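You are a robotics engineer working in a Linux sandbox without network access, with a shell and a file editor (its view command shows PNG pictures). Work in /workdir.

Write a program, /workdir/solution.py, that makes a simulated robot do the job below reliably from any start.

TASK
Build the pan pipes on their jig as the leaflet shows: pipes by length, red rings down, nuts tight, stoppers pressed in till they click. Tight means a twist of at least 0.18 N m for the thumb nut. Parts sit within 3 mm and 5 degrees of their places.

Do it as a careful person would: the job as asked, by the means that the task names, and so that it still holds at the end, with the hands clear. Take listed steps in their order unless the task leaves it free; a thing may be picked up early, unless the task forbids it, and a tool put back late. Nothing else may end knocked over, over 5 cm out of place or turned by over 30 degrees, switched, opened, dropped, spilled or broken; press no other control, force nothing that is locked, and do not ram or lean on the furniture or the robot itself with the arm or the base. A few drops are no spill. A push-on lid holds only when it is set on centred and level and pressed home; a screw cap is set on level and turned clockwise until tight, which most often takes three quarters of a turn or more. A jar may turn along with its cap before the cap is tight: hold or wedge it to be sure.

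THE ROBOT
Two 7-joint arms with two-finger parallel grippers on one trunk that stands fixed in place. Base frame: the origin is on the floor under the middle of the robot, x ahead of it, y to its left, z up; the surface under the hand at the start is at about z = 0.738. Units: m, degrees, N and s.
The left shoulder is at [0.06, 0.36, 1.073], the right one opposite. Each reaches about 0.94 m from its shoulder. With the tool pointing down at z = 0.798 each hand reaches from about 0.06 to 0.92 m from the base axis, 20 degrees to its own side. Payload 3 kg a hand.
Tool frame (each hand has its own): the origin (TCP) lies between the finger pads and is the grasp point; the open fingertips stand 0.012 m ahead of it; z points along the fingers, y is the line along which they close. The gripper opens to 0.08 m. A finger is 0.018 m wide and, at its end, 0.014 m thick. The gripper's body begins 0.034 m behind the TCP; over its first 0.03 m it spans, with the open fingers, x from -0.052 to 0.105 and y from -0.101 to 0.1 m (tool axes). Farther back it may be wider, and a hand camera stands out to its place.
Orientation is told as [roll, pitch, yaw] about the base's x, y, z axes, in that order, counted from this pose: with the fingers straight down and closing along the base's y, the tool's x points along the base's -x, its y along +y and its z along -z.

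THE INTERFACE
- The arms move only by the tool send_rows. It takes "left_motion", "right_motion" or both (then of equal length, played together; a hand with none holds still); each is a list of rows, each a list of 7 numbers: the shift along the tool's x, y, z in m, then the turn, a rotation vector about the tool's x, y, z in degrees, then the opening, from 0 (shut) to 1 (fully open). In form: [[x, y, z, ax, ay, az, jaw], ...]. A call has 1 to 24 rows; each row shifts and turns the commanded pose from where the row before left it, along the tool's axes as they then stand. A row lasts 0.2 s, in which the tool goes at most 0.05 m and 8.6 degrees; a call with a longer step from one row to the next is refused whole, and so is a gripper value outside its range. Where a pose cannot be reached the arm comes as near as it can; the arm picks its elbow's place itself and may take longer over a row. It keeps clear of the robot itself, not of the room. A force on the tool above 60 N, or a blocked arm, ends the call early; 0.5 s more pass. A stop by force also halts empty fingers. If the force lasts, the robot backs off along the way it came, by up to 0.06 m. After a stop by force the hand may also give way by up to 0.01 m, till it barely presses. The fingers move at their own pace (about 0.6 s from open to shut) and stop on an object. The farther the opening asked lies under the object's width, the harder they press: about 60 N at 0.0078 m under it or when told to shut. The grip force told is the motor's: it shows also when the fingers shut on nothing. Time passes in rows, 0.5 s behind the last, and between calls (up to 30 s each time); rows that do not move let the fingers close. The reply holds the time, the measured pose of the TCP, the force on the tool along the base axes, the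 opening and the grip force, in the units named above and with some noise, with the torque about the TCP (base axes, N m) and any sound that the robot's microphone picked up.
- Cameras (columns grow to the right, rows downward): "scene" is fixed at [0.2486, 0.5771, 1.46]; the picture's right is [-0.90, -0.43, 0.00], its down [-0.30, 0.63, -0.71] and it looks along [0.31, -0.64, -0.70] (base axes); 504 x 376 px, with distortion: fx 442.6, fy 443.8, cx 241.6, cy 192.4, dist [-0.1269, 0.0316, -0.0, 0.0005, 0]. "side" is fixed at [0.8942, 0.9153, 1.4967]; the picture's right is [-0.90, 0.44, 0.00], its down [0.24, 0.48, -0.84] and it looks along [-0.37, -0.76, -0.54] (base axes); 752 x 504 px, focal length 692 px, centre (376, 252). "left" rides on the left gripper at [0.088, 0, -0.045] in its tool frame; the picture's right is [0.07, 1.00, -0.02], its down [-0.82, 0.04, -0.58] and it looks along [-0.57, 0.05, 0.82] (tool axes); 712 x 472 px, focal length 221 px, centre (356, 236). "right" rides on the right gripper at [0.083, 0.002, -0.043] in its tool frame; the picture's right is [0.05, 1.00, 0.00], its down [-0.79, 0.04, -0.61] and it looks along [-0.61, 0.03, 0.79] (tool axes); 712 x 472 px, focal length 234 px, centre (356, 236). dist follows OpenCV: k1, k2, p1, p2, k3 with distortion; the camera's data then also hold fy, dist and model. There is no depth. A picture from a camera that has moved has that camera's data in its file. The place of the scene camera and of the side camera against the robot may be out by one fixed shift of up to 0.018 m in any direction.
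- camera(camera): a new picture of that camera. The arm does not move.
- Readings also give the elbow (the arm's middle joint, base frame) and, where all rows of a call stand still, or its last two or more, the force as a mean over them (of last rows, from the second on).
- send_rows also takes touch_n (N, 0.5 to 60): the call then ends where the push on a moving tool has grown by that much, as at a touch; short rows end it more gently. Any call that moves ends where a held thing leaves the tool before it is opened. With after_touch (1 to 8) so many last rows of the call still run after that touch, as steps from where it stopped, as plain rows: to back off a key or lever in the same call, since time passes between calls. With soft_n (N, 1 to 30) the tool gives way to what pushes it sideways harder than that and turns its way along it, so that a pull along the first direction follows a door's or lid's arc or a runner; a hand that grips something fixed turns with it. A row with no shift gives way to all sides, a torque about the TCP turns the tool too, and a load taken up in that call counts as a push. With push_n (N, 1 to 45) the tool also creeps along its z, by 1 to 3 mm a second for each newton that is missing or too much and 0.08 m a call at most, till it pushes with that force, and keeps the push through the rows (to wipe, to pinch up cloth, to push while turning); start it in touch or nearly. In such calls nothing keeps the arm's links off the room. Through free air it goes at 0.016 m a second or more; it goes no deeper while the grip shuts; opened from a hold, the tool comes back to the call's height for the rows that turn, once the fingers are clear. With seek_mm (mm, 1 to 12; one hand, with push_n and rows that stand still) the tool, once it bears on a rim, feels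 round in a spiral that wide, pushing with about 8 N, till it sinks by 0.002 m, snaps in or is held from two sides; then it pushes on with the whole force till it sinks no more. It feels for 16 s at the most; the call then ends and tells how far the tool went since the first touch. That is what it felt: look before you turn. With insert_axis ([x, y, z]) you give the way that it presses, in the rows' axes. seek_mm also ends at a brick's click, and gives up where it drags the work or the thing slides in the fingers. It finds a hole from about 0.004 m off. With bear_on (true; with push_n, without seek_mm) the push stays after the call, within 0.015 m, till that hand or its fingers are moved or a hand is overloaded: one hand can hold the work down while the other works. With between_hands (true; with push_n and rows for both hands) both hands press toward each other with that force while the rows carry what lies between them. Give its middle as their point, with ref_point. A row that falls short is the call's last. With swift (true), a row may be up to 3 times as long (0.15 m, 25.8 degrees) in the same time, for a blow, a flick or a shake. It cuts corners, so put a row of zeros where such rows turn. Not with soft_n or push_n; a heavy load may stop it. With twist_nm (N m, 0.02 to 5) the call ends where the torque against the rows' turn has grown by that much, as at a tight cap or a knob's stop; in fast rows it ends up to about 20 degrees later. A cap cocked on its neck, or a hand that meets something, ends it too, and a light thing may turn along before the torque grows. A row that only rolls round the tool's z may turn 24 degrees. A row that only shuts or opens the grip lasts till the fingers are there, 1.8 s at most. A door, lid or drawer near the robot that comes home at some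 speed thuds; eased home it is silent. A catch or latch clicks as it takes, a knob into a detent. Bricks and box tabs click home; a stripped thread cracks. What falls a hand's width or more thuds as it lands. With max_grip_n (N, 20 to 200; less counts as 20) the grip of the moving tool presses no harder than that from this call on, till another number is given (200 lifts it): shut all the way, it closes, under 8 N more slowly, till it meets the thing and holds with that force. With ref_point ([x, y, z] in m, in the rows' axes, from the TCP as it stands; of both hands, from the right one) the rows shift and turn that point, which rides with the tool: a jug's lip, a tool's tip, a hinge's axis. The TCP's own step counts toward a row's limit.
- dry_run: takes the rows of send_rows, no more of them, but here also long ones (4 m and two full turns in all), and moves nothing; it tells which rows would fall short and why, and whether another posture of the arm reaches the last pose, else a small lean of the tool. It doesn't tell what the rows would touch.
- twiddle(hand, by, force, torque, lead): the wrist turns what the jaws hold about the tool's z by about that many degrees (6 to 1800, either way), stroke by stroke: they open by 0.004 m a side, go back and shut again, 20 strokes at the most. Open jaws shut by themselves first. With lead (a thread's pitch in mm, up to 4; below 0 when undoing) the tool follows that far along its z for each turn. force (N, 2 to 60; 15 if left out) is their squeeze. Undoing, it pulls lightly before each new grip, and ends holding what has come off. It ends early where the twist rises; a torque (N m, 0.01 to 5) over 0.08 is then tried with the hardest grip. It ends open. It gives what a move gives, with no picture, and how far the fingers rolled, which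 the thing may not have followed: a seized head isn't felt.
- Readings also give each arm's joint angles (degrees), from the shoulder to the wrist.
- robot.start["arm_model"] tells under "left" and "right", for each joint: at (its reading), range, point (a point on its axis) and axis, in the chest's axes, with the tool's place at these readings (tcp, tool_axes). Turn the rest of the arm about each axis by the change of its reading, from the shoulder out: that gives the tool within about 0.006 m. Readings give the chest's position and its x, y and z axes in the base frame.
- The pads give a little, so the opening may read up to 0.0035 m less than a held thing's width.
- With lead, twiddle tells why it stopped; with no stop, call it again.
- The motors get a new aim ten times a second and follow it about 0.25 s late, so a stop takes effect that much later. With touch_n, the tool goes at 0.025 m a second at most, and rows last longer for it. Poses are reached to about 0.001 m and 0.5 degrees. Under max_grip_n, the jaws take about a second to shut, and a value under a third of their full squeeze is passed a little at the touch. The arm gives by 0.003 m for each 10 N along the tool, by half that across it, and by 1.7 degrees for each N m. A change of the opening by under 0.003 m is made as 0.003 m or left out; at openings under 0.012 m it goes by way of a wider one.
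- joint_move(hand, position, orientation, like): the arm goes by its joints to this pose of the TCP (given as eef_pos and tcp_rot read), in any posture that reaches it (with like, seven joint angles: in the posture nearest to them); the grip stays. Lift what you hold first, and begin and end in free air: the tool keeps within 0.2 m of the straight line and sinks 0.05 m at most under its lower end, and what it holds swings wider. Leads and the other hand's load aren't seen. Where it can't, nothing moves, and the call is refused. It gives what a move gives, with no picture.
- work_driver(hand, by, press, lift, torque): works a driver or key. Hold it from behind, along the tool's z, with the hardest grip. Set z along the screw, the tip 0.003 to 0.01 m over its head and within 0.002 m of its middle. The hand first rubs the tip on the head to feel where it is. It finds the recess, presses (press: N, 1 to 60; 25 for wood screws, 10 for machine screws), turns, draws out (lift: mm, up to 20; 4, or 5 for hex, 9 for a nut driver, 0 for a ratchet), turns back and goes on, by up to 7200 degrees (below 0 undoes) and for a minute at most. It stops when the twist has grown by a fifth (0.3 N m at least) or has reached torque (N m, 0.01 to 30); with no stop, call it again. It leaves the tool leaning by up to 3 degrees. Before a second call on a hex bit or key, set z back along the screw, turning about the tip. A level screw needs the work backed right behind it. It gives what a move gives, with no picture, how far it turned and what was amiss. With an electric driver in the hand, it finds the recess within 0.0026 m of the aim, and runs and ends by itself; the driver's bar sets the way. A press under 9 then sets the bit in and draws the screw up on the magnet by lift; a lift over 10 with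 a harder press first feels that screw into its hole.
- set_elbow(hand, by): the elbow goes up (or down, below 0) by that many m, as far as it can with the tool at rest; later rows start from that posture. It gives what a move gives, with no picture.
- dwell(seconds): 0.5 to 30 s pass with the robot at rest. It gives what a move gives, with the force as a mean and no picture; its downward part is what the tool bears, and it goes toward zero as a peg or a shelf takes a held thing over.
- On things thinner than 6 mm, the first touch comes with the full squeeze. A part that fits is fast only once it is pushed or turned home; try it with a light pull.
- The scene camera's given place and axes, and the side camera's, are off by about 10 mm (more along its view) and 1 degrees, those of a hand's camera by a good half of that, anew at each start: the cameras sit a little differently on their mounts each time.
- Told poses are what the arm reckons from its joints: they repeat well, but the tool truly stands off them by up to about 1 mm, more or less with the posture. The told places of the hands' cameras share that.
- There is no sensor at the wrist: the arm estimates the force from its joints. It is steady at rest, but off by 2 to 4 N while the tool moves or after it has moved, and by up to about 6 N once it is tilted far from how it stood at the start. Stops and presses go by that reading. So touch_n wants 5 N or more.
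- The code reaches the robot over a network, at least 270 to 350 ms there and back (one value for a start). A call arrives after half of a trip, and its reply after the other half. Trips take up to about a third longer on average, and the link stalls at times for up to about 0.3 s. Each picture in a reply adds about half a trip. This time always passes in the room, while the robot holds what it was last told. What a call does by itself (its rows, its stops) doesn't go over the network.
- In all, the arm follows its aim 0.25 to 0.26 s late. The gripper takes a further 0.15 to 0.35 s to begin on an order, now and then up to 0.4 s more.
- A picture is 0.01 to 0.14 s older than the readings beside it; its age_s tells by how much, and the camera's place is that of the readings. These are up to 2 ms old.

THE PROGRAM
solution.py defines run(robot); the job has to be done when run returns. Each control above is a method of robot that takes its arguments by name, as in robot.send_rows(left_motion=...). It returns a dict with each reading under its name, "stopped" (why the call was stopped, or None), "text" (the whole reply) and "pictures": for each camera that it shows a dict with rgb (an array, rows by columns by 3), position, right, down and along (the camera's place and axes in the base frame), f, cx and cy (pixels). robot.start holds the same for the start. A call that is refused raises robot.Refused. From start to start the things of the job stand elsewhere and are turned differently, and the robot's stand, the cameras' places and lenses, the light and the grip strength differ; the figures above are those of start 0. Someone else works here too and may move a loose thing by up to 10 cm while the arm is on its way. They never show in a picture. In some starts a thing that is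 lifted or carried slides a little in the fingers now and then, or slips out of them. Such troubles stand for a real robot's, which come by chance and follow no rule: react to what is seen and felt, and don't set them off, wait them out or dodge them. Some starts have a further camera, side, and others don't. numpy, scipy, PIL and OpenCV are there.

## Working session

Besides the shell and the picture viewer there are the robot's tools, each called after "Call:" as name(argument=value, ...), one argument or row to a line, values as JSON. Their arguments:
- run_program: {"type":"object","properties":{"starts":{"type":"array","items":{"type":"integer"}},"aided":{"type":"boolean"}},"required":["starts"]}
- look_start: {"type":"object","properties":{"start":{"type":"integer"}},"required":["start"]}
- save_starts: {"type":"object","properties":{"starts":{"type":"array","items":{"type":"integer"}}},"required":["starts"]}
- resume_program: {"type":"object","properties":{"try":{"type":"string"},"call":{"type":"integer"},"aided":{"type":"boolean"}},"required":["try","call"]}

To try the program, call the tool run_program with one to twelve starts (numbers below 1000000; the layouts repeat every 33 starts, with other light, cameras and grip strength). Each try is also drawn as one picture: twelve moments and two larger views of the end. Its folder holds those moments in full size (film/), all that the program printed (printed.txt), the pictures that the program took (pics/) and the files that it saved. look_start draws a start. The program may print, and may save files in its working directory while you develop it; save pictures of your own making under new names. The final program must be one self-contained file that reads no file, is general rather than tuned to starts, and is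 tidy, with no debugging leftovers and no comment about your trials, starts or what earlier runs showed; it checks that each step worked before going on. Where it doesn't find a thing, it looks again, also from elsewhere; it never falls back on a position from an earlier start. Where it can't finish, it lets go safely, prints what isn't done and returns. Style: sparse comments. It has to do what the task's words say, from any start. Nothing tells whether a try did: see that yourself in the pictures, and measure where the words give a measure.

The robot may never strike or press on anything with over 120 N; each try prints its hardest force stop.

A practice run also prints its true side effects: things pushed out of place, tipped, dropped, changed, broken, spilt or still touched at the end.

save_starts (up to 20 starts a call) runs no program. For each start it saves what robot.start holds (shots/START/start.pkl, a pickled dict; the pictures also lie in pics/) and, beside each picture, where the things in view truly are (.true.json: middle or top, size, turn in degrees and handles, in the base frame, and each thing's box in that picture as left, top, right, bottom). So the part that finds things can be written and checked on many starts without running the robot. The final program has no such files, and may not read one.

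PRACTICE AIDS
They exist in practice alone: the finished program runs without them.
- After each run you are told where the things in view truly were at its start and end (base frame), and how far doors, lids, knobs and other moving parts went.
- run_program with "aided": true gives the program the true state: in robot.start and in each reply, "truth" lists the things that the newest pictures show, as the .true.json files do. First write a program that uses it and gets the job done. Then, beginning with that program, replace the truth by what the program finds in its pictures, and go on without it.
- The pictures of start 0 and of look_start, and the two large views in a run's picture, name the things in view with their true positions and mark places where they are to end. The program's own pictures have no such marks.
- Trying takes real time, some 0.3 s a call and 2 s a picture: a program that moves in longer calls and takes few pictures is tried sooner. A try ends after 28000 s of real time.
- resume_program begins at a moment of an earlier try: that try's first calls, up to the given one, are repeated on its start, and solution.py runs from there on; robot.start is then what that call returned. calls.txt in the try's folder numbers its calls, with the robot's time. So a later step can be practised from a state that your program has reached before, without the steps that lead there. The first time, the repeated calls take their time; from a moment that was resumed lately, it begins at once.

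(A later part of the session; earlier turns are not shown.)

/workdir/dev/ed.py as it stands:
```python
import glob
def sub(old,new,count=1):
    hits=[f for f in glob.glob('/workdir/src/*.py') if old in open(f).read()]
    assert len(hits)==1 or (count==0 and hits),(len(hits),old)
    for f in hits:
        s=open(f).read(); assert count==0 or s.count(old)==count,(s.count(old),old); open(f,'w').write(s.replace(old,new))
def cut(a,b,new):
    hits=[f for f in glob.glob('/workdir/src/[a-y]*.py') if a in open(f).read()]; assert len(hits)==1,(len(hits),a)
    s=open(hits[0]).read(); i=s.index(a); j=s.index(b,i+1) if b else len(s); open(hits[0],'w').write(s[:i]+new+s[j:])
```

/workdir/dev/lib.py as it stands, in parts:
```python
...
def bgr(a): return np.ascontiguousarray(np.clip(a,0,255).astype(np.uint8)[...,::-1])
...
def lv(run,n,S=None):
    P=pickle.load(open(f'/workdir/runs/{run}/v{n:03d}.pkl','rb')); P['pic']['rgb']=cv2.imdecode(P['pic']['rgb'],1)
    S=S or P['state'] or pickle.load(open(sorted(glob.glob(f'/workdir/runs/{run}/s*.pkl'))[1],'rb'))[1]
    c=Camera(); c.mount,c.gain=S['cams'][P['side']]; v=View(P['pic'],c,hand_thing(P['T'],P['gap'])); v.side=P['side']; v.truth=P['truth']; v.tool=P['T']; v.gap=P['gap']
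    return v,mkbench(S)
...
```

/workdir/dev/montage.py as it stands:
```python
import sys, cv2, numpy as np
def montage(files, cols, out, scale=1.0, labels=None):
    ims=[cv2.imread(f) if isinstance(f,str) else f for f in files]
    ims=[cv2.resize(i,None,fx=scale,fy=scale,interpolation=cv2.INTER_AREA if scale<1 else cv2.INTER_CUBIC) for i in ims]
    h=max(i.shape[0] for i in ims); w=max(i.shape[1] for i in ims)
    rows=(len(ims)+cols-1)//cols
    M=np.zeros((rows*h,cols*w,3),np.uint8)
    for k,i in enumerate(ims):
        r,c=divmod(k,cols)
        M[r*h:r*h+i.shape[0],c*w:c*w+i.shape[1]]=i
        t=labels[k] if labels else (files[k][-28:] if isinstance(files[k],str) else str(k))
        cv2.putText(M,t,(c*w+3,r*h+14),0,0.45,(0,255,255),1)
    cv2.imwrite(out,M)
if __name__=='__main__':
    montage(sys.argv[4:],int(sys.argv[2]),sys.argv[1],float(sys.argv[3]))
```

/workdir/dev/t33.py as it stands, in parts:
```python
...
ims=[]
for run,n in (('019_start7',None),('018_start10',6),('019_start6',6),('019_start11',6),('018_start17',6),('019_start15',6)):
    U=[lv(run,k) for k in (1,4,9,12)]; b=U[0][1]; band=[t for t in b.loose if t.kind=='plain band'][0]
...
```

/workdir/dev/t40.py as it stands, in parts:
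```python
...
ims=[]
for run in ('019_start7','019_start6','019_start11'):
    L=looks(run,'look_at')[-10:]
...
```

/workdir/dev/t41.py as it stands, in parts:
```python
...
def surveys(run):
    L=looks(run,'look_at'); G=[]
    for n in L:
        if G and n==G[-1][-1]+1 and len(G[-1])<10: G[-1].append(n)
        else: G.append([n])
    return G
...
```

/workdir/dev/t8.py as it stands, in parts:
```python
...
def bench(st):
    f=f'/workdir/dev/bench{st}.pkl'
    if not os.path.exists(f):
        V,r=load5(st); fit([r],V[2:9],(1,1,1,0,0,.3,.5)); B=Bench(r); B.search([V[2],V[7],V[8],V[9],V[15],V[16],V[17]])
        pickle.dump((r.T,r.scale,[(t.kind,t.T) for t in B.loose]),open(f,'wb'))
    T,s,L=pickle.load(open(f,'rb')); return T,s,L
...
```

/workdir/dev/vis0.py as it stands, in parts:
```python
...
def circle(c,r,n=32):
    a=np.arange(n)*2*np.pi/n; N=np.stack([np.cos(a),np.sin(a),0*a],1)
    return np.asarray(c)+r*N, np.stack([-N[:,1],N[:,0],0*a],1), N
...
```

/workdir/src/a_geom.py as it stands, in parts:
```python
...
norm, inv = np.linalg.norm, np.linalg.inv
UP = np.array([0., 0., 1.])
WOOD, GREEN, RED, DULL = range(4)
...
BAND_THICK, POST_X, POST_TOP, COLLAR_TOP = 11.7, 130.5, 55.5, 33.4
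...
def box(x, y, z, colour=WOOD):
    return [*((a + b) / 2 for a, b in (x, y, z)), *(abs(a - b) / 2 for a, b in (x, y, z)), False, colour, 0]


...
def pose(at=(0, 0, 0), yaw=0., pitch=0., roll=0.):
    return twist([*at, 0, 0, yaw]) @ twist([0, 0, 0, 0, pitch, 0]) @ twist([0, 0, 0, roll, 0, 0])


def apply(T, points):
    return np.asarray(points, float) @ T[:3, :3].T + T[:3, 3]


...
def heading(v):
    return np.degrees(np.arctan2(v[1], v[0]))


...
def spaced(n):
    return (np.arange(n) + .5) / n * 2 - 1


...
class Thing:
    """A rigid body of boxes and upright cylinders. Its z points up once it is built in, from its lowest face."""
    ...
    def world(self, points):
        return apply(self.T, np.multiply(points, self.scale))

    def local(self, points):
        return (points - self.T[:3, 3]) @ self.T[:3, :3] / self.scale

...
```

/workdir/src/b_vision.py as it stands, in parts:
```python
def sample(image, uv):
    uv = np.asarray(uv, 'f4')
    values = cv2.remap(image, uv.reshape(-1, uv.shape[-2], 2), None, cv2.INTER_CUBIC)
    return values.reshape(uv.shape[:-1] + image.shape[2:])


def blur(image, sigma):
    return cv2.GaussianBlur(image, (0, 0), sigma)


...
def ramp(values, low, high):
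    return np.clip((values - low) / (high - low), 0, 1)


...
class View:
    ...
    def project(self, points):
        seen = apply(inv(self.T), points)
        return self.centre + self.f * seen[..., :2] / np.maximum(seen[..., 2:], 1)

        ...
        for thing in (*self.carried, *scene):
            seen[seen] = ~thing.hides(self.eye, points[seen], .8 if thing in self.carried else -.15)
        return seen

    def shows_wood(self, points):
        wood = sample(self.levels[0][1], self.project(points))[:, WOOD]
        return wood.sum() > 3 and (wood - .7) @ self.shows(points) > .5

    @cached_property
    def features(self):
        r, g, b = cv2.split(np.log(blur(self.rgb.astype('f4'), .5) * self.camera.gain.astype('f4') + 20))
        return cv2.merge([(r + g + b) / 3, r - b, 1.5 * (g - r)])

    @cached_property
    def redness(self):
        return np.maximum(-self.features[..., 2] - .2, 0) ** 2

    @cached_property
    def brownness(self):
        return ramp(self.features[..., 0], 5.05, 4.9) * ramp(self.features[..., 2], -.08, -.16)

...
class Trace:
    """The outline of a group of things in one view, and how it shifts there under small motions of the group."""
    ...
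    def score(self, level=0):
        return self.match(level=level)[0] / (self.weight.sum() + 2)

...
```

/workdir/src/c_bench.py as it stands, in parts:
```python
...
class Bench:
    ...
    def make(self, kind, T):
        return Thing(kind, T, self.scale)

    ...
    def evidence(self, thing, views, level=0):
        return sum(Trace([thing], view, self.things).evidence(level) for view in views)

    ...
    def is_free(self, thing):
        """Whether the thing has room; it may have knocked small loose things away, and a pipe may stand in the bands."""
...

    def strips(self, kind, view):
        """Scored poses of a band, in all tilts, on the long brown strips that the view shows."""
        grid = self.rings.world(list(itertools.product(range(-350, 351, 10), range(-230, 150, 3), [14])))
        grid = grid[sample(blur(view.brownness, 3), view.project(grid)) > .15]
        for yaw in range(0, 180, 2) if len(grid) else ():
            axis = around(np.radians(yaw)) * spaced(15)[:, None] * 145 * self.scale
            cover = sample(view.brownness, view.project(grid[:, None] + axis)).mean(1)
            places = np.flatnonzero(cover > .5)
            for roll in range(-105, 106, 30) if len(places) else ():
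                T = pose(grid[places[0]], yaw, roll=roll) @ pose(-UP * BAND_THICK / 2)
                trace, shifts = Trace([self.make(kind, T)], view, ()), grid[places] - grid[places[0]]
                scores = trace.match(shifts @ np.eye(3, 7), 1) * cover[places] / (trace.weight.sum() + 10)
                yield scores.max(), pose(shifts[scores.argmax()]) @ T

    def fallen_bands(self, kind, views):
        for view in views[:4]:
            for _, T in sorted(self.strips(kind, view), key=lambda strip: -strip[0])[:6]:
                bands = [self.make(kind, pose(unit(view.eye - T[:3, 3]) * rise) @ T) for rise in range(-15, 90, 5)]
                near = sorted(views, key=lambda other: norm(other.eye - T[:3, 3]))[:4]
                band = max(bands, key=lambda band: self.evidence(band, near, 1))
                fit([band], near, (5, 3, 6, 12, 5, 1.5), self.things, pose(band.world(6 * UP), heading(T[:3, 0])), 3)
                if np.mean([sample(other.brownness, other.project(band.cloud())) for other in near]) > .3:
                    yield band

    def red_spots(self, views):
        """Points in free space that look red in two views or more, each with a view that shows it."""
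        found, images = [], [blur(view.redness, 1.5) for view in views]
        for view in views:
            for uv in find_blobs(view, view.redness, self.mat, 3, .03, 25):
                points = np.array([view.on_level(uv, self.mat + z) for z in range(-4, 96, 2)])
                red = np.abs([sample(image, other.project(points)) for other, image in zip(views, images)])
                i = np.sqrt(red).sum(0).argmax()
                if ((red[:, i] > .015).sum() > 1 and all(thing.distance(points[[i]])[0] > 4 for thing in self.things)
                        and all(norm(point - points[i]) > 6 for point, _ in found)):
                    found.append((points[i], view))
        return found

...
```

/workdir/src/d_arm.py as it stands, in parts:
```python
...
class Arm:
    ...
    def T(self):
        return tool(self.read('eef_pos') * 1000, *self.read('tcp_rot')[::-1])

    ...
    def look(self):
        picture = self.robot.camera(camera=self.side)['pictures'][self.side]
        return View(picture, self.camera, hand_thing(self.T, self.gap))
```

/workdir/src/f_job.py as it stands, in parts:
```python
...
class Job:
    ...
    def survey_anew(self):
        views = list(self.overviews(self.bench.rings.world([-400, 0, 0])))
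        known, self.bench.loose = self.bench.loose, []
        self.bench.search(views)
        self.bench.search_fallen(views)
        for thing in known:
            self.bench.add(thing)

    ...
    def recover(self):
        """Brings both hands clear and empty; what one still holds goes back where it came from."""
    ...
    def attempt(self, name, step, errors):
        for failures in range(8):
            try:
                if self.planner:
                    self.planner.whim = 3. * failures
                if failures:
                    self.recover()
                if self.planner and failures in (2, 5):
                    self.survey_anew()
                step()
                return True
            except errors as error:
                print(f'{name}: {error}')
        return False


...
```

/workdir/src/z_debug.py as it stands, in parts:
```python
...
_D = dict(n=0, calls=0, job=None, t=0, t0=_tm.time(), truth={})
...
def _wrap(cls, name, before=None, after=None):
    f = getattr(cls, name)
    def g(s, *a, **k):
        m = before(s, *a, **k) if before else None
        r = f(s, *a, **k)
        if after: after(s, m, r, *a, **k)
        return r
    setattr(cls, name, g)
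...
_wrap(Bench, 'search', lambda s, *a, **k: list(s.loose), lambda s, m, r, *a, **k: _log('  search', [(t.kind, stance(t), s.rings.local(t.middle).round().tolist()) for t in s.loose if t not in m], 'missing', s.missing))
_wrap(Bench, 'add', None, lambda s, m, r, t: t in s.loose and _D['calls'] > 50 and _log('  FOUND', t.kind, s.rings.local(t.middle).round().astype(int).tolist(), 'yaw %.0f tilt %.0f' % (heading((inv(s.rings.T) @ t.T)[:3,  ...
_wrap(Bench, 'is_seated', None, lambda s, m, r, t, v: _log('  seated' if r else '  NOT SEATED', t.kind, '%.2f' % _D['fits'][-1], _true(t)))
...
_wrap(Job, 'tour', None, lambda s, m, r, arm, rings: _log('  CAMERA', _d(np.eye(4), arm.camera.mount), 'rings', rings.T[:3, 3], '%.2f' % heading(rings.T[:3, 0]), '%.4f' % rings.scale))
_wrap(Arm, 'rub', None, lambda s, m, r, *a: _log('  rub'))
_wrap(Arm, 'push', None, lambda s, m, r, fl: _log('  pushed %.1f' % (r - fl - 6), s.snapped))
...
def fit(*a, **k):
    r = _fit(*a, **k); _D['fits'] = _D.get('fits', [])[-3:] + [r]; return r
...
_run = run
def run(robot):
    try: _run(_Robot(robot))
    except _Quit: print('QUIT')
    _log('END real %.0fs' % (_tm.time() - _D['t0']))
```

```bash
cd /workdir/dev; ./dr '020_*' -a; grep -h -A30 "TROUBLE.*Error" ../runs/020_*/log.txt | grep -E "Error|line|^    [a-z]" | tail -12 | cut -c1-150; for s in 16 18; do echo; W=170 ./lg 020_start$s 55 400 | grep -E "PLAN|picked|descend|TROUBLE|FOUND|GONE|MISS" | head -22 | cut -d' ' -f3- | cut -c1-165; done
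```

```text
== 020_start16 401.0 #178 END real 424s
#56 post band [145,67,68]: v019 pos@[152,68,34]y-0t0 pos@[152,68,34]y-0t0 c10
#83 post band [-55,-40,71]: v023********* pip@[-232,-90,40]y0t0 pip@[-300,-83,81]y0t0 pip@[-319,-130,67]y0t0 pip@[238,-55,51]y0t0 c22r:pos !grip missed post band') c21r:pos !grip missed post band') c26r:pos c46r:pos !grip missed post band') !SKIP
== 020_start18 580.2 #244 END real 638s
#59 post band [32,-67,69]: v020********* pos@[69,1,15]y3t109 c15r:pos GONE sto@[96,-12,8]y23t93 sto@[96,-12,8]y23t93 c13r:pos !something is in way under post ban v033********* pip@[325,-114,101]y0t0 c28r:pos c26r:pos c18 GONE v048********* None !no post band i ..SKIP
== 020_start19 3371.5 #1600 END real 3450s
#56 post band [48,27,73]: v019 pos@[52,37,35]y2t3 pos@[52,37,35]y2t3 c25
#79 post band [84,32,69]: v022********* pip@[240,-94,81]y0t0 pip@[-254,-140,45]y0t0 pip@[-333,-64,101]y0t0 pip@[-254,-75,67]y0t0 c32r:pos c16
#182 plain band [-143,82,118]: v042 pla@[-144,80,12]y-1t0 pla@[-144,80,12]y-1t0 c11
#205 plain band [-144,80,118]: v045********* pip@[-333,-64,101]y0t0 pip@[-254,-140,45]y0t0 pip@[241,-94,81]y0t0 pip@[-254,-75,67]y0t0 c17
#261 plain band [-153,62,120]: v057 pla@[-135,67,12]y-0t0 pla@[-135,67,12]y-0t0 c15
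#308 right nut [-218,-16,192]: v066 nut@[-218,-18,6]y0t0 nut@[-218,-18,6]y0t0 c15
#418 left nut REAL: v074 nut@[203,-6,6]y0t0 nut@[203,-6,6]y0t0 c13
#573 pipe 1 [-273,-62,354]: v082* pip@[-280,-63,101]y0t0 pip@[-280,-63,101]y0t0 c5
#620 pipe 2 [322,-50,257]: v091* pip@[322,-50,90]y0t0 pip@[322,-50,90]y0t0 c18
#702 pipe 4 [13,-78,276]: v106********* pip@[7,-58,56]y-100t41 pip@[7,-58,56]y-100t41 None !no pipe 4 is within reach') !SKIP
#766 pipe 5 [-28,-67,371]: v118* pip@[-25,-70,81]y0t0 pip@[-25,-70,81]y0t0 c14
#813 pipe 6 [167,-156,233]: v127********* pip@[164,-155,49]y180t1 c13
#930 pipe 8 [-294,-147,168]: v149*** pip@[-295,-147,38]y-129t3 c15
#986 stop 1 [-24,1,109]: v160 sto@[-24,1,11]y0t0 sto@[-24,1,11]y0t0 c12
#1073 stop 3 [-153,-16,275]: v171 sto@[-112,-43,8]y-89t93 sto@[-112,-43,8]y-89t93 c11r:sto c14
#1164 stop 5 [-225,34,149]: v183 sto@[-223,37,8]y-105t93 sto@[-223,37,8]y-105t93 c14
#1220 stop 6 REAL: v190** sto@[-223,35,11]y-81t180 sto@[-223,35,11]y-81t180 c21r:sto c22 c21
#1272 stop 6 [-168,45,208]: v198********* sto@[47,-13,8]y-160t93 sto@[151,-38,8]y-81t93 sto@[-169,44,8]y0t93 sto@[-169,44,8]y0t93 c24
#1357 stop 7: !fingers were stopped on way to sto c32r:sto !fingers were stopped on way to sto v216********* sto@[47,-13,8]y-160t93 sto@[151,-38,8]y-81t93 sto@[151,-38,8]y-81t93 sto@[47,-13,8]y-160t93 c33r:sto c20 c24
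#1502 stop 8 [-89,-69,190]: v237 sto@[-83,-74,32]y-81t180 sto@[-83,-74,32]y-81t180 c66r:sto !grip missed stopper') v240********* sto@[49,-14,8]y-113t93 sto@[-83,-74,32]y0t0 c80r:sto !grip missed stopper') c56r:sto !grip missed stopper') !SKIP
== 020_start5 245.1 #119 END real 339s
#56 post band [169,75,69]: v019 pos@[167,75,34]y-0t0 pos@[167,75,34]y-0t0 c14
#80 post band [135,44,70]: v022********* pip@[326,-112,90]y0t0 pip@[323,-48,40]y0t0 pip@[270,-76,61]y0t0 pip@[-328,-54,51]y0t0 None !no post band is within reach') !SKIP
[(('nut', 'ok'), 2), (('pipe', 'SKIP'), 1), (('pipe', 'ok'), 5), (('plai', 'ok'), 3), (('post', 'SKIP'), 3), (('post', 'ok'), 4), (('stop', 'SKIP'), 1), (('stop', 'ok'), 6)]

#56 TROUBLE Slip('the post band slipped out of the fingers') 
#65 FOUND post band [152, 68, 34] yaw -0 tilt 0
#65 FOUND post band [152, 68, 34] yaw -0 tilt 0
#65 PLAN 0s ('right', 'post band', 1, 'cost 10', 'at', [152.0, 68.0, 34.0], '[551.4 -3.6 759.7 | 82.0 -0.0 -0.0]', 'open 40.7', 'build', '[699.7 -178.7 785.5 | 82.
#74 descend left -0.4 off [-0.37 0.24]
#76 picked True [ 0.52 -0.2 1.05 -0. 0.05 0. ] gap 28.2 of 28.7
#83 TROUBLE Slip('the post band slipped out of the fingers') 
#122 FOUND pipe 8 [-232, -90, 40] yaw 0 tilt 0
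#122 FOUND pipe 3 [-300, -83, 81] yaw 0 tilt 0
#122 FOUND pipe 4 [-319, -130, 67] yaw 0 tilt 0
#122 FOUND pipe 6 [238, -55, 51] yaw 0 tilt 0
#122 FOUND pipe 2 [-260, -163, 90] yaw 0 tilt 0
#122 FOUND pipe 5 [239, -134, 61] yaw 0 tilt 0
#122 FOUND pipe 7 [306, -48, 45] yaw 0 tilt 0
#122 FOUND pipe 8 [-232, -90, 40] yaw 0 tilt 0
#122 FOUND pipe 5 [239, -134, 61] yaw 0 tilt 0
#122 FOUND pipe 3 [-300, -83, 81] yaw 0 tilt 0
#122 FOUND pipe 4 [-319, -130, 67] yaw 0 tilt 0
#122 FOUND pipe 6 [238, -55, 51] yaw 0 tilt 0
#122 FOUND pipe 7 [306, -48, 45] yaw 0 tilt 0
#122 FOUND pipe 2 [-260, -163, 90] yaw 0 tilt 0
#122 FOUND pipe 1 [298, -122, 101] yaw 0 tilt 0

#59 TROUBLE Slip('the post band slipped out of the fingers') 
#98 FOUND post band [69, 1, 15] yaw 3 tilt 109
#98 PLAN 3s ('left', 'post band', 0, 'cost 15', 'at', [69.0, 1.0, 15.0], '[585.8 214.3 786.4 | -80.3 4.4 19.5]', 'open 23.7', 'rest', '[486.0 301.1 785.3 | -83.3 0
#105 GONE [('stopper', [53.0, -40.0, 8.0])]
#105 FOUND stopper [96, -12, 8] yaw 23 tilt 93
#105 FOUND stopper [96, -12, 8] yaw 23 tilt 93
#105 picked False False gap 23.4 of 11.7
#105 PLAN 1s ('left', 'post band', 0, 'cost 13', 'at', [67.0, 1.0, 16.0], '[591.3 189.9 784.5 | -80.6 4.2 15.4]', 'open 23.7', 'rest', '[488.7 278.3 785.3 | -83.3 
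#114 descend left -2.0 off [ 0.51 -0.36]
#116 picked True [-0.84 -0.57 -0.01 4.27 0.27 2.5 ] gap 10.8 of 11.7
#120 descend left 13.4 off [0.02 0.24]
#120 TROUBLE Trouble('something is in the way under the post band') 
#127 descend left 3.7 off [-1.11 0.01]
#165 FOUND pipe 1 [325, -114, 101] yaw 0 tilt 0
#165 FOUND pipe 3 [-259, -139, 81] yaw 0 tilt 0
#165 FOUND pipe 4 [247, -136, 67] yaw 0 tilt 0
#165 FOUND pipe 5 [246, -51, 61] yaw 0 tilt 0
#165 FOUND pipe 8 [-249, -60, 40] yaw 0 tilt 0
#165 FOUND pipe 6 [-296, -77, 51] yaw 0 tilt 0
#165 FOUND pipe 2 [-324, -118, 90] yaw 0 tilt 0
#165 FOUND pipe 1 [325, -114, 101] yaw 0 tilt 0
#165 FOUND pipe 3 [-259, -139, 81] yaw 0 tilt 0
```

```bash
cd /workdir/dev; cat > cv <<'E'
#!/usr/bin/env python3
# cv COLS RUN:view:x,y,z[:r[:kind]] ... crops about a tray point (r in mm; wide 2:1 if r>100); kind = outline drawn from the NEXT view's state
import os; os.environ['OMP_NUM_THREADS']='1'
from lib import *
ims=[]
for a in sys.argv[2:]:
    w=a.split(':'); run=w[0] or run; n=int(w[1]); v,b=lv(run,n); p=b.rings.world(eval(w[2])); r=float(w[3]) if len(w)>3 else 60
    th=[]
    if len(w)>4:
        try: b=lv(run,n+1)[1]
        except Exception: pass
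        th=[t for t in b.loose if t.kind.startswith(w[4])]
    px=r*v.f/max(apply(inv(v.T),p)[2],30); W=(250 if r>100 else 125); k=W/px; c=(v.project(p[None])[0]+.5)*k
    im=cv2.warpAffine(bgr(v.rgb*v.camera.gain*1.25),np.array([[k,0,W-c[0]+k/2],[0,k,125-c[1]+k/2]]),(2*W,250),flags=cv2.INTER_CUBIC)
    for t in th:
        for u in (Trace([t],v,b.things).uv+.5)*k-c+[W,125]: cv2.circle(im,(int(u[0]),int(u[1])),0,(255,255,0),-1)
    ims.append(cv2.rotate(im,cv2.ROTATE_180))
montage(ims,int(sys.argv[1]),'m.png')
E
chmod +x cv; cat > e45.py <<'E'
from ed import *
sub("_wrap(Bench, 'add', None, lambda s, m, r, t: t in s.loose and _D['calls'] > 50 and","_wrap(Bench, 'add', lambda s, t: t in s.loose, lambda s, m, r, t: not m and t in s.loose and _D['calls'] > 50 and all(o.kind != t.kind or norm(o.middle - t.middle) > 6 for o in _D.get('old', [])) and")
sub("_wrap(Arm, 'rub',","_wrap(Job, 'survey_anew', lambda s: _D.update(old=list(s.bench.loose)), lambda s, m, r: _D.update(old=[]))\n_wrap(Arm, 'rub',")
cut("        for failures in range(8):","def run(robot)",'''        """Tries the step until it works; slips come by chance, but other failures call for other choices and a new look."""
        failures, last = 0, None
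        for _ in range(14):
            try:
                if self.planner:
                    self.planner.whim = 3. * failures
                if last:
                    self.recover()
                if self.planner and failures in (2, 5) and not isinstance(last, Slip):
                    self.survey_anew()
                step()
                return True
            except errors as error:
                print(f'{name}: {error}')
                failures, last = failures + (not isinstance(error, Slip)), error
                if failures == 8:
                    break
        return False


''')
E
python3 e45.py; for s in 16 18 5; do echo; W=170 ./lg 020_start$s 115 400 | grep -E "PLAN|picked|descend|TROUBLE|FOUND post|GONE|MISS|observe" | uniq | head -24 | cut -d' ' -f2- | sed -E "s/'(post band|at|rest)', //g; s/\.0//g; s/off \[.*//" | cut -c1-140; done
```

```text
263.1 #122 FOUND post band [-56, -51, 50] yaw 1 tilt 95
263.1 #122 PLAN 1s ('right', 0, 'cost 22', [-56, -51, 50], '[611.8 -292.8 803.2 | -97.3 -0.7 -4.7]', 'open 23.7', '[556.1 78 772.4 | 8
307.3 #129 look v033 right observe
310.9 #132 look v034 right observe
318.2 #135 descend left -2 
321.7 #137 TROUBLE Trouble('the grip missed the post band') 
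336.3 #144 PLAN 1s ('right', 0, 'cost 21', [-54, -53, 41], '[622.1 -222.5 792.4 | -97.4 1.8 -2.7]', 'open 17.7', '[546.6 9.7 772.4 | 82.
344.8 #148 look v035 right observe
348.4 #151 look v036 right observe
355.5 #154 descend left -1.8 
359 #156 TROUBLE Trouble('the grip missed the post band') 
373.9 #163 PLAN 1s ('right', 0, 'cost 26', [-56, -53, 33], '[621.6 -224.4 783.6 | -97.6 2.4 0.7]', 'open 17.7', '[546.6 9.7 772.4 | 82.1
382.5 #167 look v037 right observe
382.5 #167 picked False False gap 17.9 of 11.7
382.5 #167 PLAN 1s ('right', 0, 'cost 46', [16, -55, 38], '[624.5 -221 787.2 | -97.4 1 -0.6]', 'open 15.2', '[556.1 78 772.4 | 82.
386.8 #170 look v038 right observe
390.4 #173 look v039 right observe
397.6 #176 descend left -2.3 
401 #178 TROUBLE Trouble('the grip missed the post band') 

309 #116 picked True [-0.84 -0.57 -01 4.27 0.27 2.5 ] gap 10.8 of 11.7
317.9 #120 descend left 13.4 
317.9 #120 TROUBLE Trouble('something is in the way under the post band') 
333.6 #127 descend left 3.7 
394.3 #165 FOUND post band [47, -42, 20] yaw 1 tilt 77
394.3 #165 PLAN 1s ('left', 0, 'cost 28', [47, -42, 20], '[601.3 125.2 778 | -82.1 -0 12.7]', 'open 23.7', '[483.3 324 785.3 | 96.
430.8 #168 look v043 left observe
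434.6 #171 look v044 left observe
441.2 #174 descend left 1.5 
444.8 #176 picked True [-26 -0.99 0.16 1.43 05 -0. ] gap 11.1 of 11.7
456.9 #180 descend left 0.5 
460.4 #182 PLAN 1s ('right', 0, 'cost 26', [167, 98, 22], '[480.6 147.8 778.8 | -173.3 36 -0]', 'open 23.5', '[489.4 148.8 793.2 | -
480.6 #190 look v045 right observe
484.2 #193 look v046 right observe
491.2 #196 descend left -1.7 
494.7 #198 picked True [-1.37 1.56 0.94 0.55 -09 -0.6 ] gap 11.7 of 11.5
504.1 #201 descend left -2.5 
507.9 #203 PLAN 0s ('left', 1, 'cost 18', [167, 86, 35], '[475.9 299.9 768.5 | -83.3 0 0]', 'open 40.2', 'build', '[680.4 157.9 792.2 | -83.
527.2 #211 look v047 left observe
527.2 #211 GONE [('stopper', [139, 136, -2]), ([237, 80, 36])]
527.2 #211 FOUND post band [160, 131, 17] yaw 1 tilt 0
527.2 #211 picked False False gap 40.2 of 28.2
580.2 #244 PLAN 1s None
580.2 #244 TROUBLE Trouble('no post band is within reach') 

245.1 #119 FOUND post band [140, 53, 30] yaw -4 tilt 20
245.1 #119 PLAN 2s None
245.1 #119 TROUBLE Trouble('no post band is within reach') 
```

```bash
cd /workdir/dev; ./cv 3 020_start16:23:-56,-45,25:180 :33:-56,-45,25:180:post :35:-56,-45,25:180:post 020_start18:45:167,90,15:180:post :46:167,90,15:180:post :47:167,100,15:180:post 020_start5:22:140,50,15:180 020_start19:106:0,-60,50:130 :238:-83,-74,30:101:st; ./lf 020_start18 116 128 130 | grep "\. l"; ./lf 020_start18 198 204 130 | grep "\. r"
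```

```text
#116 . l 4 [587.2 188.3 808.8] [-81.4, 2.0, 10.7] F [1.7, 0.2, -2.2] gap 10.8 33.5 
#118 . l 17 [488.4 278.4 817.1] [-83.3, 0.2, 0.2] F [-1.2, -0.1, -1.2] gap 10.5 33.0 
#119 . l 16 {'touch_n': 6} [488.7 278.5 798.7] [-83.3, 0.1, 0.0] F [0.7, 0.1, -0.6] gap 10.5 32.6 STOP the force o
#120 . l 10 {'touch_n': 8} [488.7 278.5 798.7] [-83.3, 0.1, 0.1] F [1.0, 0.0, -0.8] gap 10.5 32.6 STOP the force o
#122 . l 4 [488.7 278.4 798.7] [-83.3, 0.1, 0.0] F [0.7, 0.2, -1.1] gap 10.5 33.6 
#123 . l 8 [488.2 278.2 858.7] [-83.3, 0.1, 0.1] F [0.0, -2.0, -2.4] gap 10.5 33.0 
#125 . l 17 [585. 187.8 819.7] [-81.6, 1.8, 11.2] F [0.9, -0.7, -0.8] gap 10.5 33.1 
#126 . l 16 {'touch_n': 6} [590.9 188.5 791.4] [-81.7, 1.7, 11.2] F [0.6, 1.5, 0.4] gap 10.5 33.4 STOP the force o
#127 . l 5 {'touch_n': 8} [590.5 188.7 791.4] [-81.7, 1.8, 11.2] F [0.6, 0.2, 0.3] gap 10.5 33.1 STOP the force o
#128 . l 2 [590.5 188.7 791.4] [-81.7, 1.8, 11.2] F [0.8, 0.3, 0.5] gap 16.5 0.2 
#198 . r 4 [480.3 146.1 800.4] [-173.6, 35.2, -0.5] F [-0.2, -1.8, -3.5] gap 11.7 33.2 
#200 . r 15 [490.8 148.2 824.7] [-173.5, -39.1, 0.1] F [-1.5, 0.7, -3.0] gap 11.7 32.9 
#201 . r 16 {'touch_n': 6} [490.7 148.6 790.7] [-173.5, -39.0, 0.1] F [-2.0, -0.5, -3.0] gap 11.7 32.9 
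#202 . r 2 [490.7 148.7 790.7] [-173.5, -39.0, 0.1] F [-0.8, -0.8, -1.9] gap 17.7 0.0 thud, thud, thud 
#203 . r 5 [491.6 148.3 822.4] [-173.6, -39.0, 0.1] F [-0.2, -0.9, -2.6] gap 17.7 0.0 
```

View /workdir/dev/m.png

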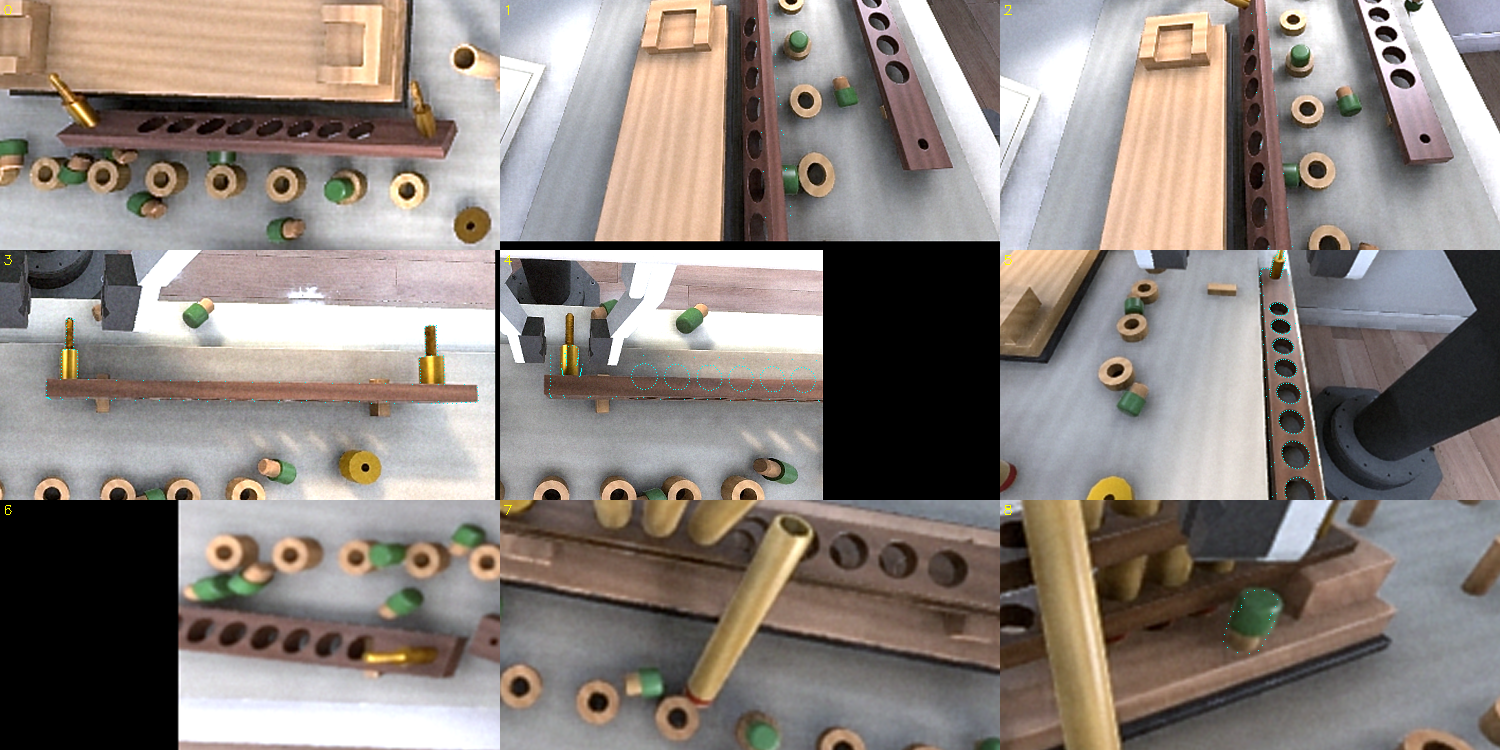

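```bash
cd /workdir/dev; W=190 ./lg 020_start19 1340 1600 | grep -E "PLAN|descend|TROUBLE|observe" | uniq | cut -d' ' -f2- | sed -E "s/'(stopper|at)', //g; s/\.0//g; s/off \[.*//; s/look (v...).*/\1/" | cut -c1-125 | tr '\n' ' ' | sed 's/#[0-9]* PLAN/\n&/g' | cut -c1-250; grep -B4 "missed the stopper" ../runs/020_start19/log.txt | grep max_grip | sed 's/.*gap/gap/'; ./cv 6 020_start19:237:-83,-74,30:30 :238:-83,-74,30:30:st :239:-83,-74,30:30:st :241:-83,-74,30:30 :243:-83,-74,30:30 :244:-83,-74,30:30 :212:47,-13,8:30:st :213:47,-13,8:30:st :214:47,-13,8:30:st :215:47,-13,8:30:st :221:47,-13,8:30 :222:47,-13,8:30
```

```text
#1343 descend left 1.3  
#1346 PLAN 20s ('right', 0, 'cost 31', [151, -38, 8], '[615.3 -9.1 765.8 | -60 0 0]', 'open 37.7', 'rest', '[475.1 -360.4 765 #1350 v212 #1353 v213 #1357 descend left 6.4  #1357 TROUBLE Trouble('the fingers were stopped on the way to the stopper')  
#1363 PLAN 23s ('right', 0, 'cost 32', [151, -38, 8], '[615.1 -9.2 765.6 | -60.4 0 0]', 'open 37.7', 'rest', '[475.1 -360.4 7 #1367 v214 #1370 v215 #1374 descend left 6.7  #1374 TROUBLE Trouble('the fingers were stopped on the way to the stopper')  
#1413 PLAN 21s ('right', 0, 'cost 33', [151, -38, 8], '[614.7 -11.6 767.2 | -15.4 -12 0]', 'open 31.4', 'rest', '[455.4 -358. #1420 v226 #1423 v227 #1426 descend left -1.6  #1432 descend left -0.9  
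#1434 PLAN 0s ('right', 0, 'cost 20', [-222, 66, 8], '[463 -367 767.6 | -39.2 50 0]', 'open 28.4', 'build', '[644.2 -235 869. #1437 v228 
#1437 PLAN 0s ('right', 0, 'cost 24', [-222, 65, 8], '[462.5 -368.3 767.6 | -54 50 0]', 'open 28.4', 'build', '[644.2 -235 86 #1440 v229 #1443 v230 #1446 descend left -0.5  #1463 descend left 2.9  
#1467 PLAN 18s ('right', 0, 'cost 50', [-111, -42, 8], '[585.7 -270.8 775 | 172.3 0 0]', 'open 28.2', 'rest', '[482.2 -365.8  #1470 v232 #1473 v233 #1476 descend left -1.9  #1481 descend left -2.1  
#1483 PLAN 0s ('right', 0, 'cost 12', [-222, 46, 8], '[484.5 -366.1 767.6 | -9.2 45 0]', 'open 28.4', 'build', '[640.6 -257.5 #1487 v234 #1490 v235 #1493 descend left -0  #1502 TROUBLE Slip('the stopper slipped out of the fingers')  
#1511 PLAN 20s ('right', 0, 'cost 66', [47, -13, 8], '[572.6 -109.5 775 | -34.5 0 0]', 'open 37.1', 'rest', '[473.5 -367.6 77 #1514 v238 #1517 v239 #1520 descend left -0.3  #1522 TROUBLE Trouble('the grip missed the stopper')  
#1561 PLAN 16s ('right', 0, 'cost 80', [49, -14, 8], '[574.5 -107.9 776.4 | -32.5 -12 0]', 'open 19.7', 'rest', '[463 -305.5  #1568 v250 #1571 v251 #1574 descend left -1.8  #1576 TROUBLE Trouble('the grip missed the stopper')  
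#1582 PLAN 18s ('right', 0, 'cost 56', [50, -13, 10], '[573.7 -106.7 776.4 | -35.6 0 0]', 'open 22.2', 'rest', '[473.3 -364.3 #1586 v252 #1589 v253 #1592 descend left -1.7  #1594 TROUBLE Trouble('the grip missed the stopper')  
gap 0.0 50.0   
gap 0.0 43.0   
gap 0.0 37.6 row 2 (right hand): the held thing left the tool; the commanded   
```

View /workdir/dev/m.png

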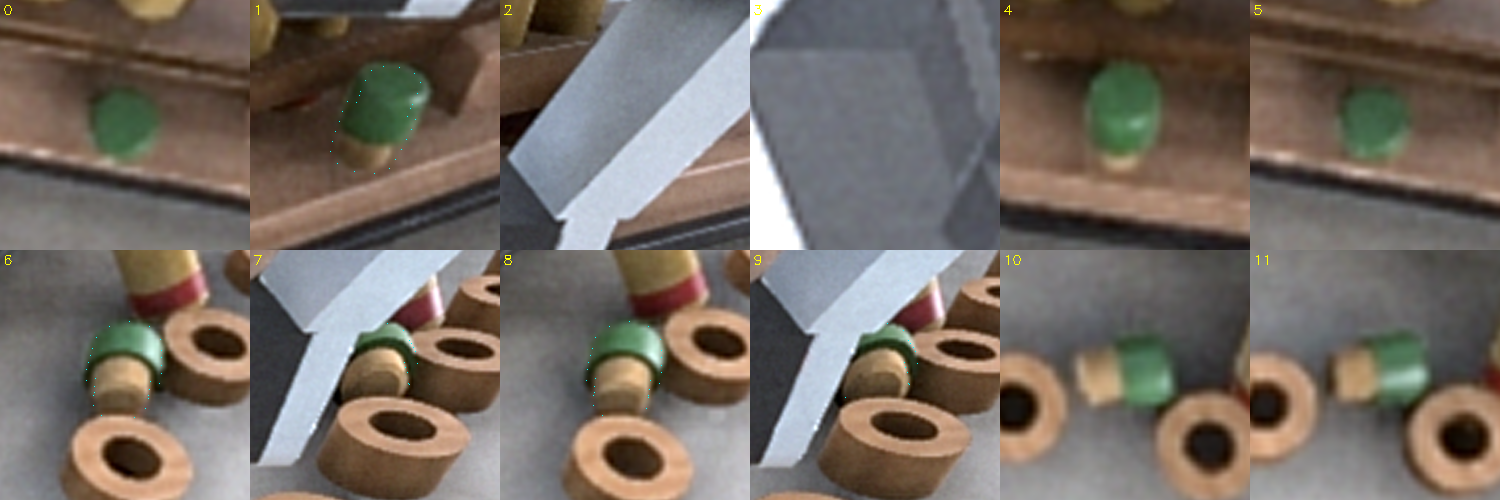

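```bash
cd /workdir/dev; cat > t44.py <<'E'
from t41 import *
for run,ns in (('019_start7',range(20,26)),('020_start16',range(23,29))):
    V=[lv(run,n)[0] for n in ns]; b=lv(run,ns[0])[1]; R=[]
    for dx,h in itertools.product(np.arange(0,7,.5),np.arange(3,9,1)):
        t=Thing('jig',b.jig.T,b.scale,(np.array([box((-158.7-dx,158.7+dx),(-38-dx,38+dx),(0,h),DULL)],float),[]))
        R.append((round(np.mean([Trace([t],v,b.things).score() for v in V]),2),float(dx),int(h)))
    print(sorted(R)[::-1][:4])
E
cat > t42.py <<'E'
from t41 import *
run,k,kind=sys.argv[1].split(':'); G=surveys(run)[int(k)]; V=[lv(run,n)[0] for n in G]; b=lv(run,G[0])[1]
def show(t,v): print('%.2f'%np.mean([Trace([t],x,b.things).score() for x in v[:4]]),'ev %.0f %.0f'%(b.evidence(t,v[:4]),b.evidence(t,v)),b.rings.local(t.middle).round(),Rotation.from_matrix((inv(b.rings.T)@t.T)[:3,:3]).as_euler('ZYX',degrees=True).round(),b.is_free(t))
if len(sys.argv)>2: p=np.array(eval(sys.argv[2])); print(b.rings.local(p)); V.sort(key=lambda v:norm(v.eye-p))
for t in sorted(b.fallen_bands(kind,V),key=lambda t:-b.evidence(t,V))[:7]: show(t,V)
E
export OMP_NUM_THREADS=1; python3 t44.py 2>&1 | sed 's/np.float64//g' & python3 t42.py "020_start16:1:post band" 645,-226,772; wait
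```

```text
[((0.65), 0.0, 7), ((0.64), 0.0, 8), ((0.64), 0.0, 6), ((0.61), 0.0, 5)]
[((0.67), 0.5, 8), ((0.66), 0.5, 7), ((0.64), 1.0, 8), ((0.63), 0.5, 6)]
[-54.75 -54.78  31.87]
0.49 ev 98 210 [-55. -21.   0.] [   0.    0. -129.] False
0.47 ev 89 178 [-55. -20.   0.] [   0.    0. -127.] False
0.32 ev 54 168 [-56. -71.  16.] [-7.  6. 54.] False
0.40 ev 97 155 [-72. -80.   5.] [ 0. -0. 90.] False
0.40 ev 111 155 [-66. -67.  -5.] [ 0.  1. 91.] False
0.37 ev 103 127 [-73. -67.  -4.] [ 0. -1. 91.] False
0.36 ev 96 121 [-80. -67.  -4.] [ 0.  0. 91.] False
```

```bash
cd /workdir/dev; cat > t45.py <<'E'
from t41 import *
ims=[]
for run,n,p in (('020_start16',23,(-55,-55,20)),('020_start18',20,(60,-20,15)),('020_start5',23,(140,40,15)),('020_start19',22,(84,20,15)),('019_start7',20,(-43,-30,14)),('019_start6',19,(60,20,14)),('019_start11',1,(60,0,14)),('019_start15',1,(60,0,14))):
    v,b=lv(run,n); c=v.project(b.rings.world([p]))[0].astype(int); s=np.s_[max(c[1]-70,0):c[1]+70,max(c[0]-130,0):c[0]+130]
    ims+=[cv2.rotate(cv2.resize(x,None,fx=1.4,fy=1.4),cv2.ROTATE_180) for x in(bgr(v.rgb*v.camera.gain*1.2)[s],bgr(np.repeat(v.brownness[...,None],3,2)*255)[s])]
montage(ims,4,'m.png')
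E
OMP_NUM_THREADS=1 python3 t45.py
```

```text
(no output)
```

View /workdir/dev/m.png

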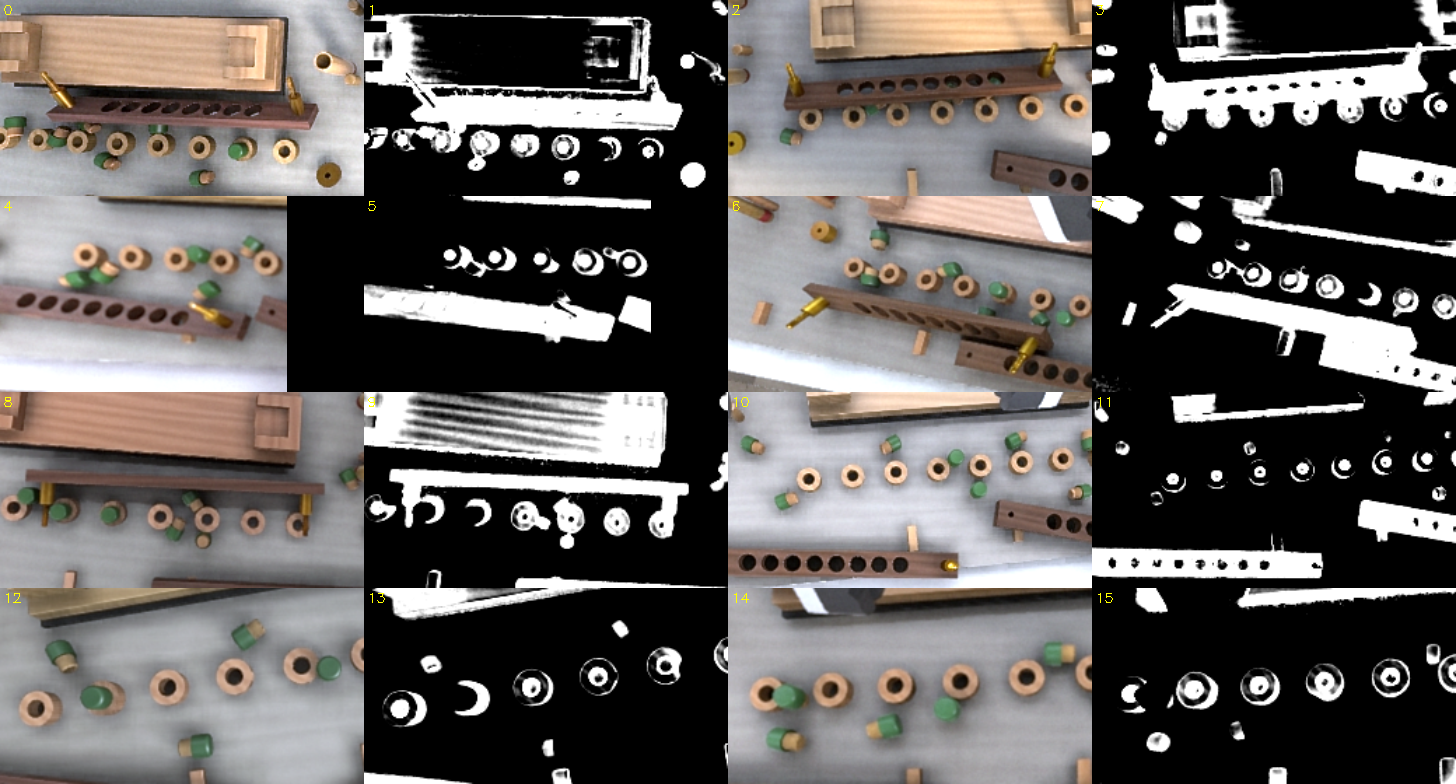

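```bash
cd /workdir/dev; cat > e46.py <<'E'
from ed import *
cut("    @cached_property\n    def brownness","    @cached_property\n    def levels",'''    def tints(self, known):
        """How much each pixel looks like a band's wood and like brass; by half where a known thing may be the cause."""
        shade = np.ones(self.rgb.shape[:2], 'f4')
        for thing in known:
            for solid in thing.solids:
                corners = thing.world(solid[:3] + solid[3:6] * list(itertools.product((1, -1), repeat=3)))
                cv2.fillConvexPoly(shade, cv2.convexHull(self.project(corners).round().astype('i4')), .5)
        bright, warm, green = cv2.split(self.features)
        wood = ramp(bright, 5.05, 4.85) * ramp(green, -.08, -.16) * ramp(warm, .7, .45)
        return cv2.merge([wood * shade, ramp(warm, .6, 1) * shade])

''')
cut("    def strips(self, kind, view):","    def red_spots(",'''    def fallen_bands(self, kind, views):
        """Breeds poses in which all views show a band's colours, and fits those to the edges that match them best."""
        marks = [(x, y, 6, 0) for x in (*spaced(9) * 145, 141, -141) for y in (11, -11)]
        marks = np.array(marks + [(x, 0, z, 1) for x in (POST_X, -POST_X) for z in range(18, 45, 5) if kind == 'post band'])
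        random, tints = np.random.default_rng(len(views)), [view.tints(self.things) for view in views]
        for middle in (-200, 0, 200):
            genes = random.normal((middle, -30, 20, 0, 0, 0), (90, 90, 20, 14, 3, 60), (30000, 6))
            for spread in np.geomspace(5, 1, 9):
                turns = Rotation.from_euler('ZYX', genes[:, 3:], degrees=True).as_matrix()
                points = self.rings.world(genes[:, None, :3] + (marks[:, :3] - 6 * UP) @ turns.transpose(0, 2, 1))
                scores = sum(sample(blur(tint, spread * .7), view.project(points)) for view, tint in zip(views, tints))
                scores = scores[:, range(len(marks)), marks[:, 3].astype(int)].sum(1) * (points[..., 2].min(1) > self.mat - 10)
                best = genes[np.argsort(-scores)[:200]]
                genes = random.normal(np.repeat(best, 20, 0), spread * np.array([3, 1, 1.5, .5, .5, 4]))
            bands = [self.make(kind, pose(self.rings.world(gene[:3]), gene[3] + heading(self.rings.T[:3, 0]), gene[4], gene[5] + roll)
                               @ pose(-6 * UP))
                     for gene in best[:8] for roll in ((0, 12, -12) if kind == 'post band' else range(0, 360, 15))]
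            for band in sorted(bands, key=lambda band: -self.evidence(band, views, 1))[:4]:
                fit([band], views, (3, 2, 3, 8, 2, 1), self.things, pose(band.world(6 * UP), heading(band.T[:3, 0])), 3)
                yield band

''')
E
python3 e46.py; sed -i 's/\[:7\]: show/[:3]: show/; s/fallen_bands(kind,V)/fallen_bands(kind,V[:4])/; s/-b.evidence(t,V))/-b.evidence(t,V[:4]))/' t42.py; export OMP_NUM_THREADS=1; (time python3 t42.py "020_start16:1:post band";python3 t42.py "020_start18:0:post band";  python3 t42.py "020_start5:1:post band") > o1.txt 2>&1 & (python3 t42.py "019_start7:0:post band";python3 t42.py "020_start19:1:post band";  python3 t42.py "020_start19:3:plain band") > o2.txt 2>&1; wait; cat o1.txt o2.txt | grep -v -E "^(user|sys|$)"
```

```text
0.58 ev 318 824 [-55. -55.  28.] [ 0.  0. 51.] True
0.58 ev 318 824 [-55. -55.  28.] [ 0.  0. 51.] True
0.58 ev 318 821 [-55. -55.  28.] [ 0.  0. 51.] True
real	0m10.760s
0.65 ev 399 915 [ 47. -44.  29.] [ 1.  0. 45.] True
0.65 ev 399 917 [ 47. -44.  29.] [ 1.  0. 45.] True
0.65 ev 399 915 [ 47. -44.  29.] [ 1.  0. 45.] True
0.63 ev 406 1023 [140.  53.  29.] [-4.  0. 19.] True
0.62 ev 406 1027 [140.  53.  29.] [-4.  0. 19.] True
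0.63 ev 406 1007 [140.  53.  29.] [-4.  0. 20.] True
0.62 ev 228 494 [-43. -15.  14.] [  1.  -0. -91.] True
0.62 ev 228 492 [-43. -15.  14.] [  1.  -0. -91.] True
0.62 ev 228 491 [-43. -15.  14.] [  1.  -0. -91.] True
0.54 ev 321 818 [49. 63. 26.] [ -1.   0. -60.] True
0.54 ev 321 816 [49. 63. 26.] [ -1.   0. -60.] True
0.54 ev 321 817 [49. 63. 26.] [ -1.   0. -60.] True
0.73 ev 479 1092 [-144.   80.   12.] [-0. -0. -1.] True
0.73 ev 479 1101 [-144.   80.   12.] [-0. -0. -1.] True
0.73 ev 479 1098 [-144.   80.   12.] [-0. -0. -0.] True
```

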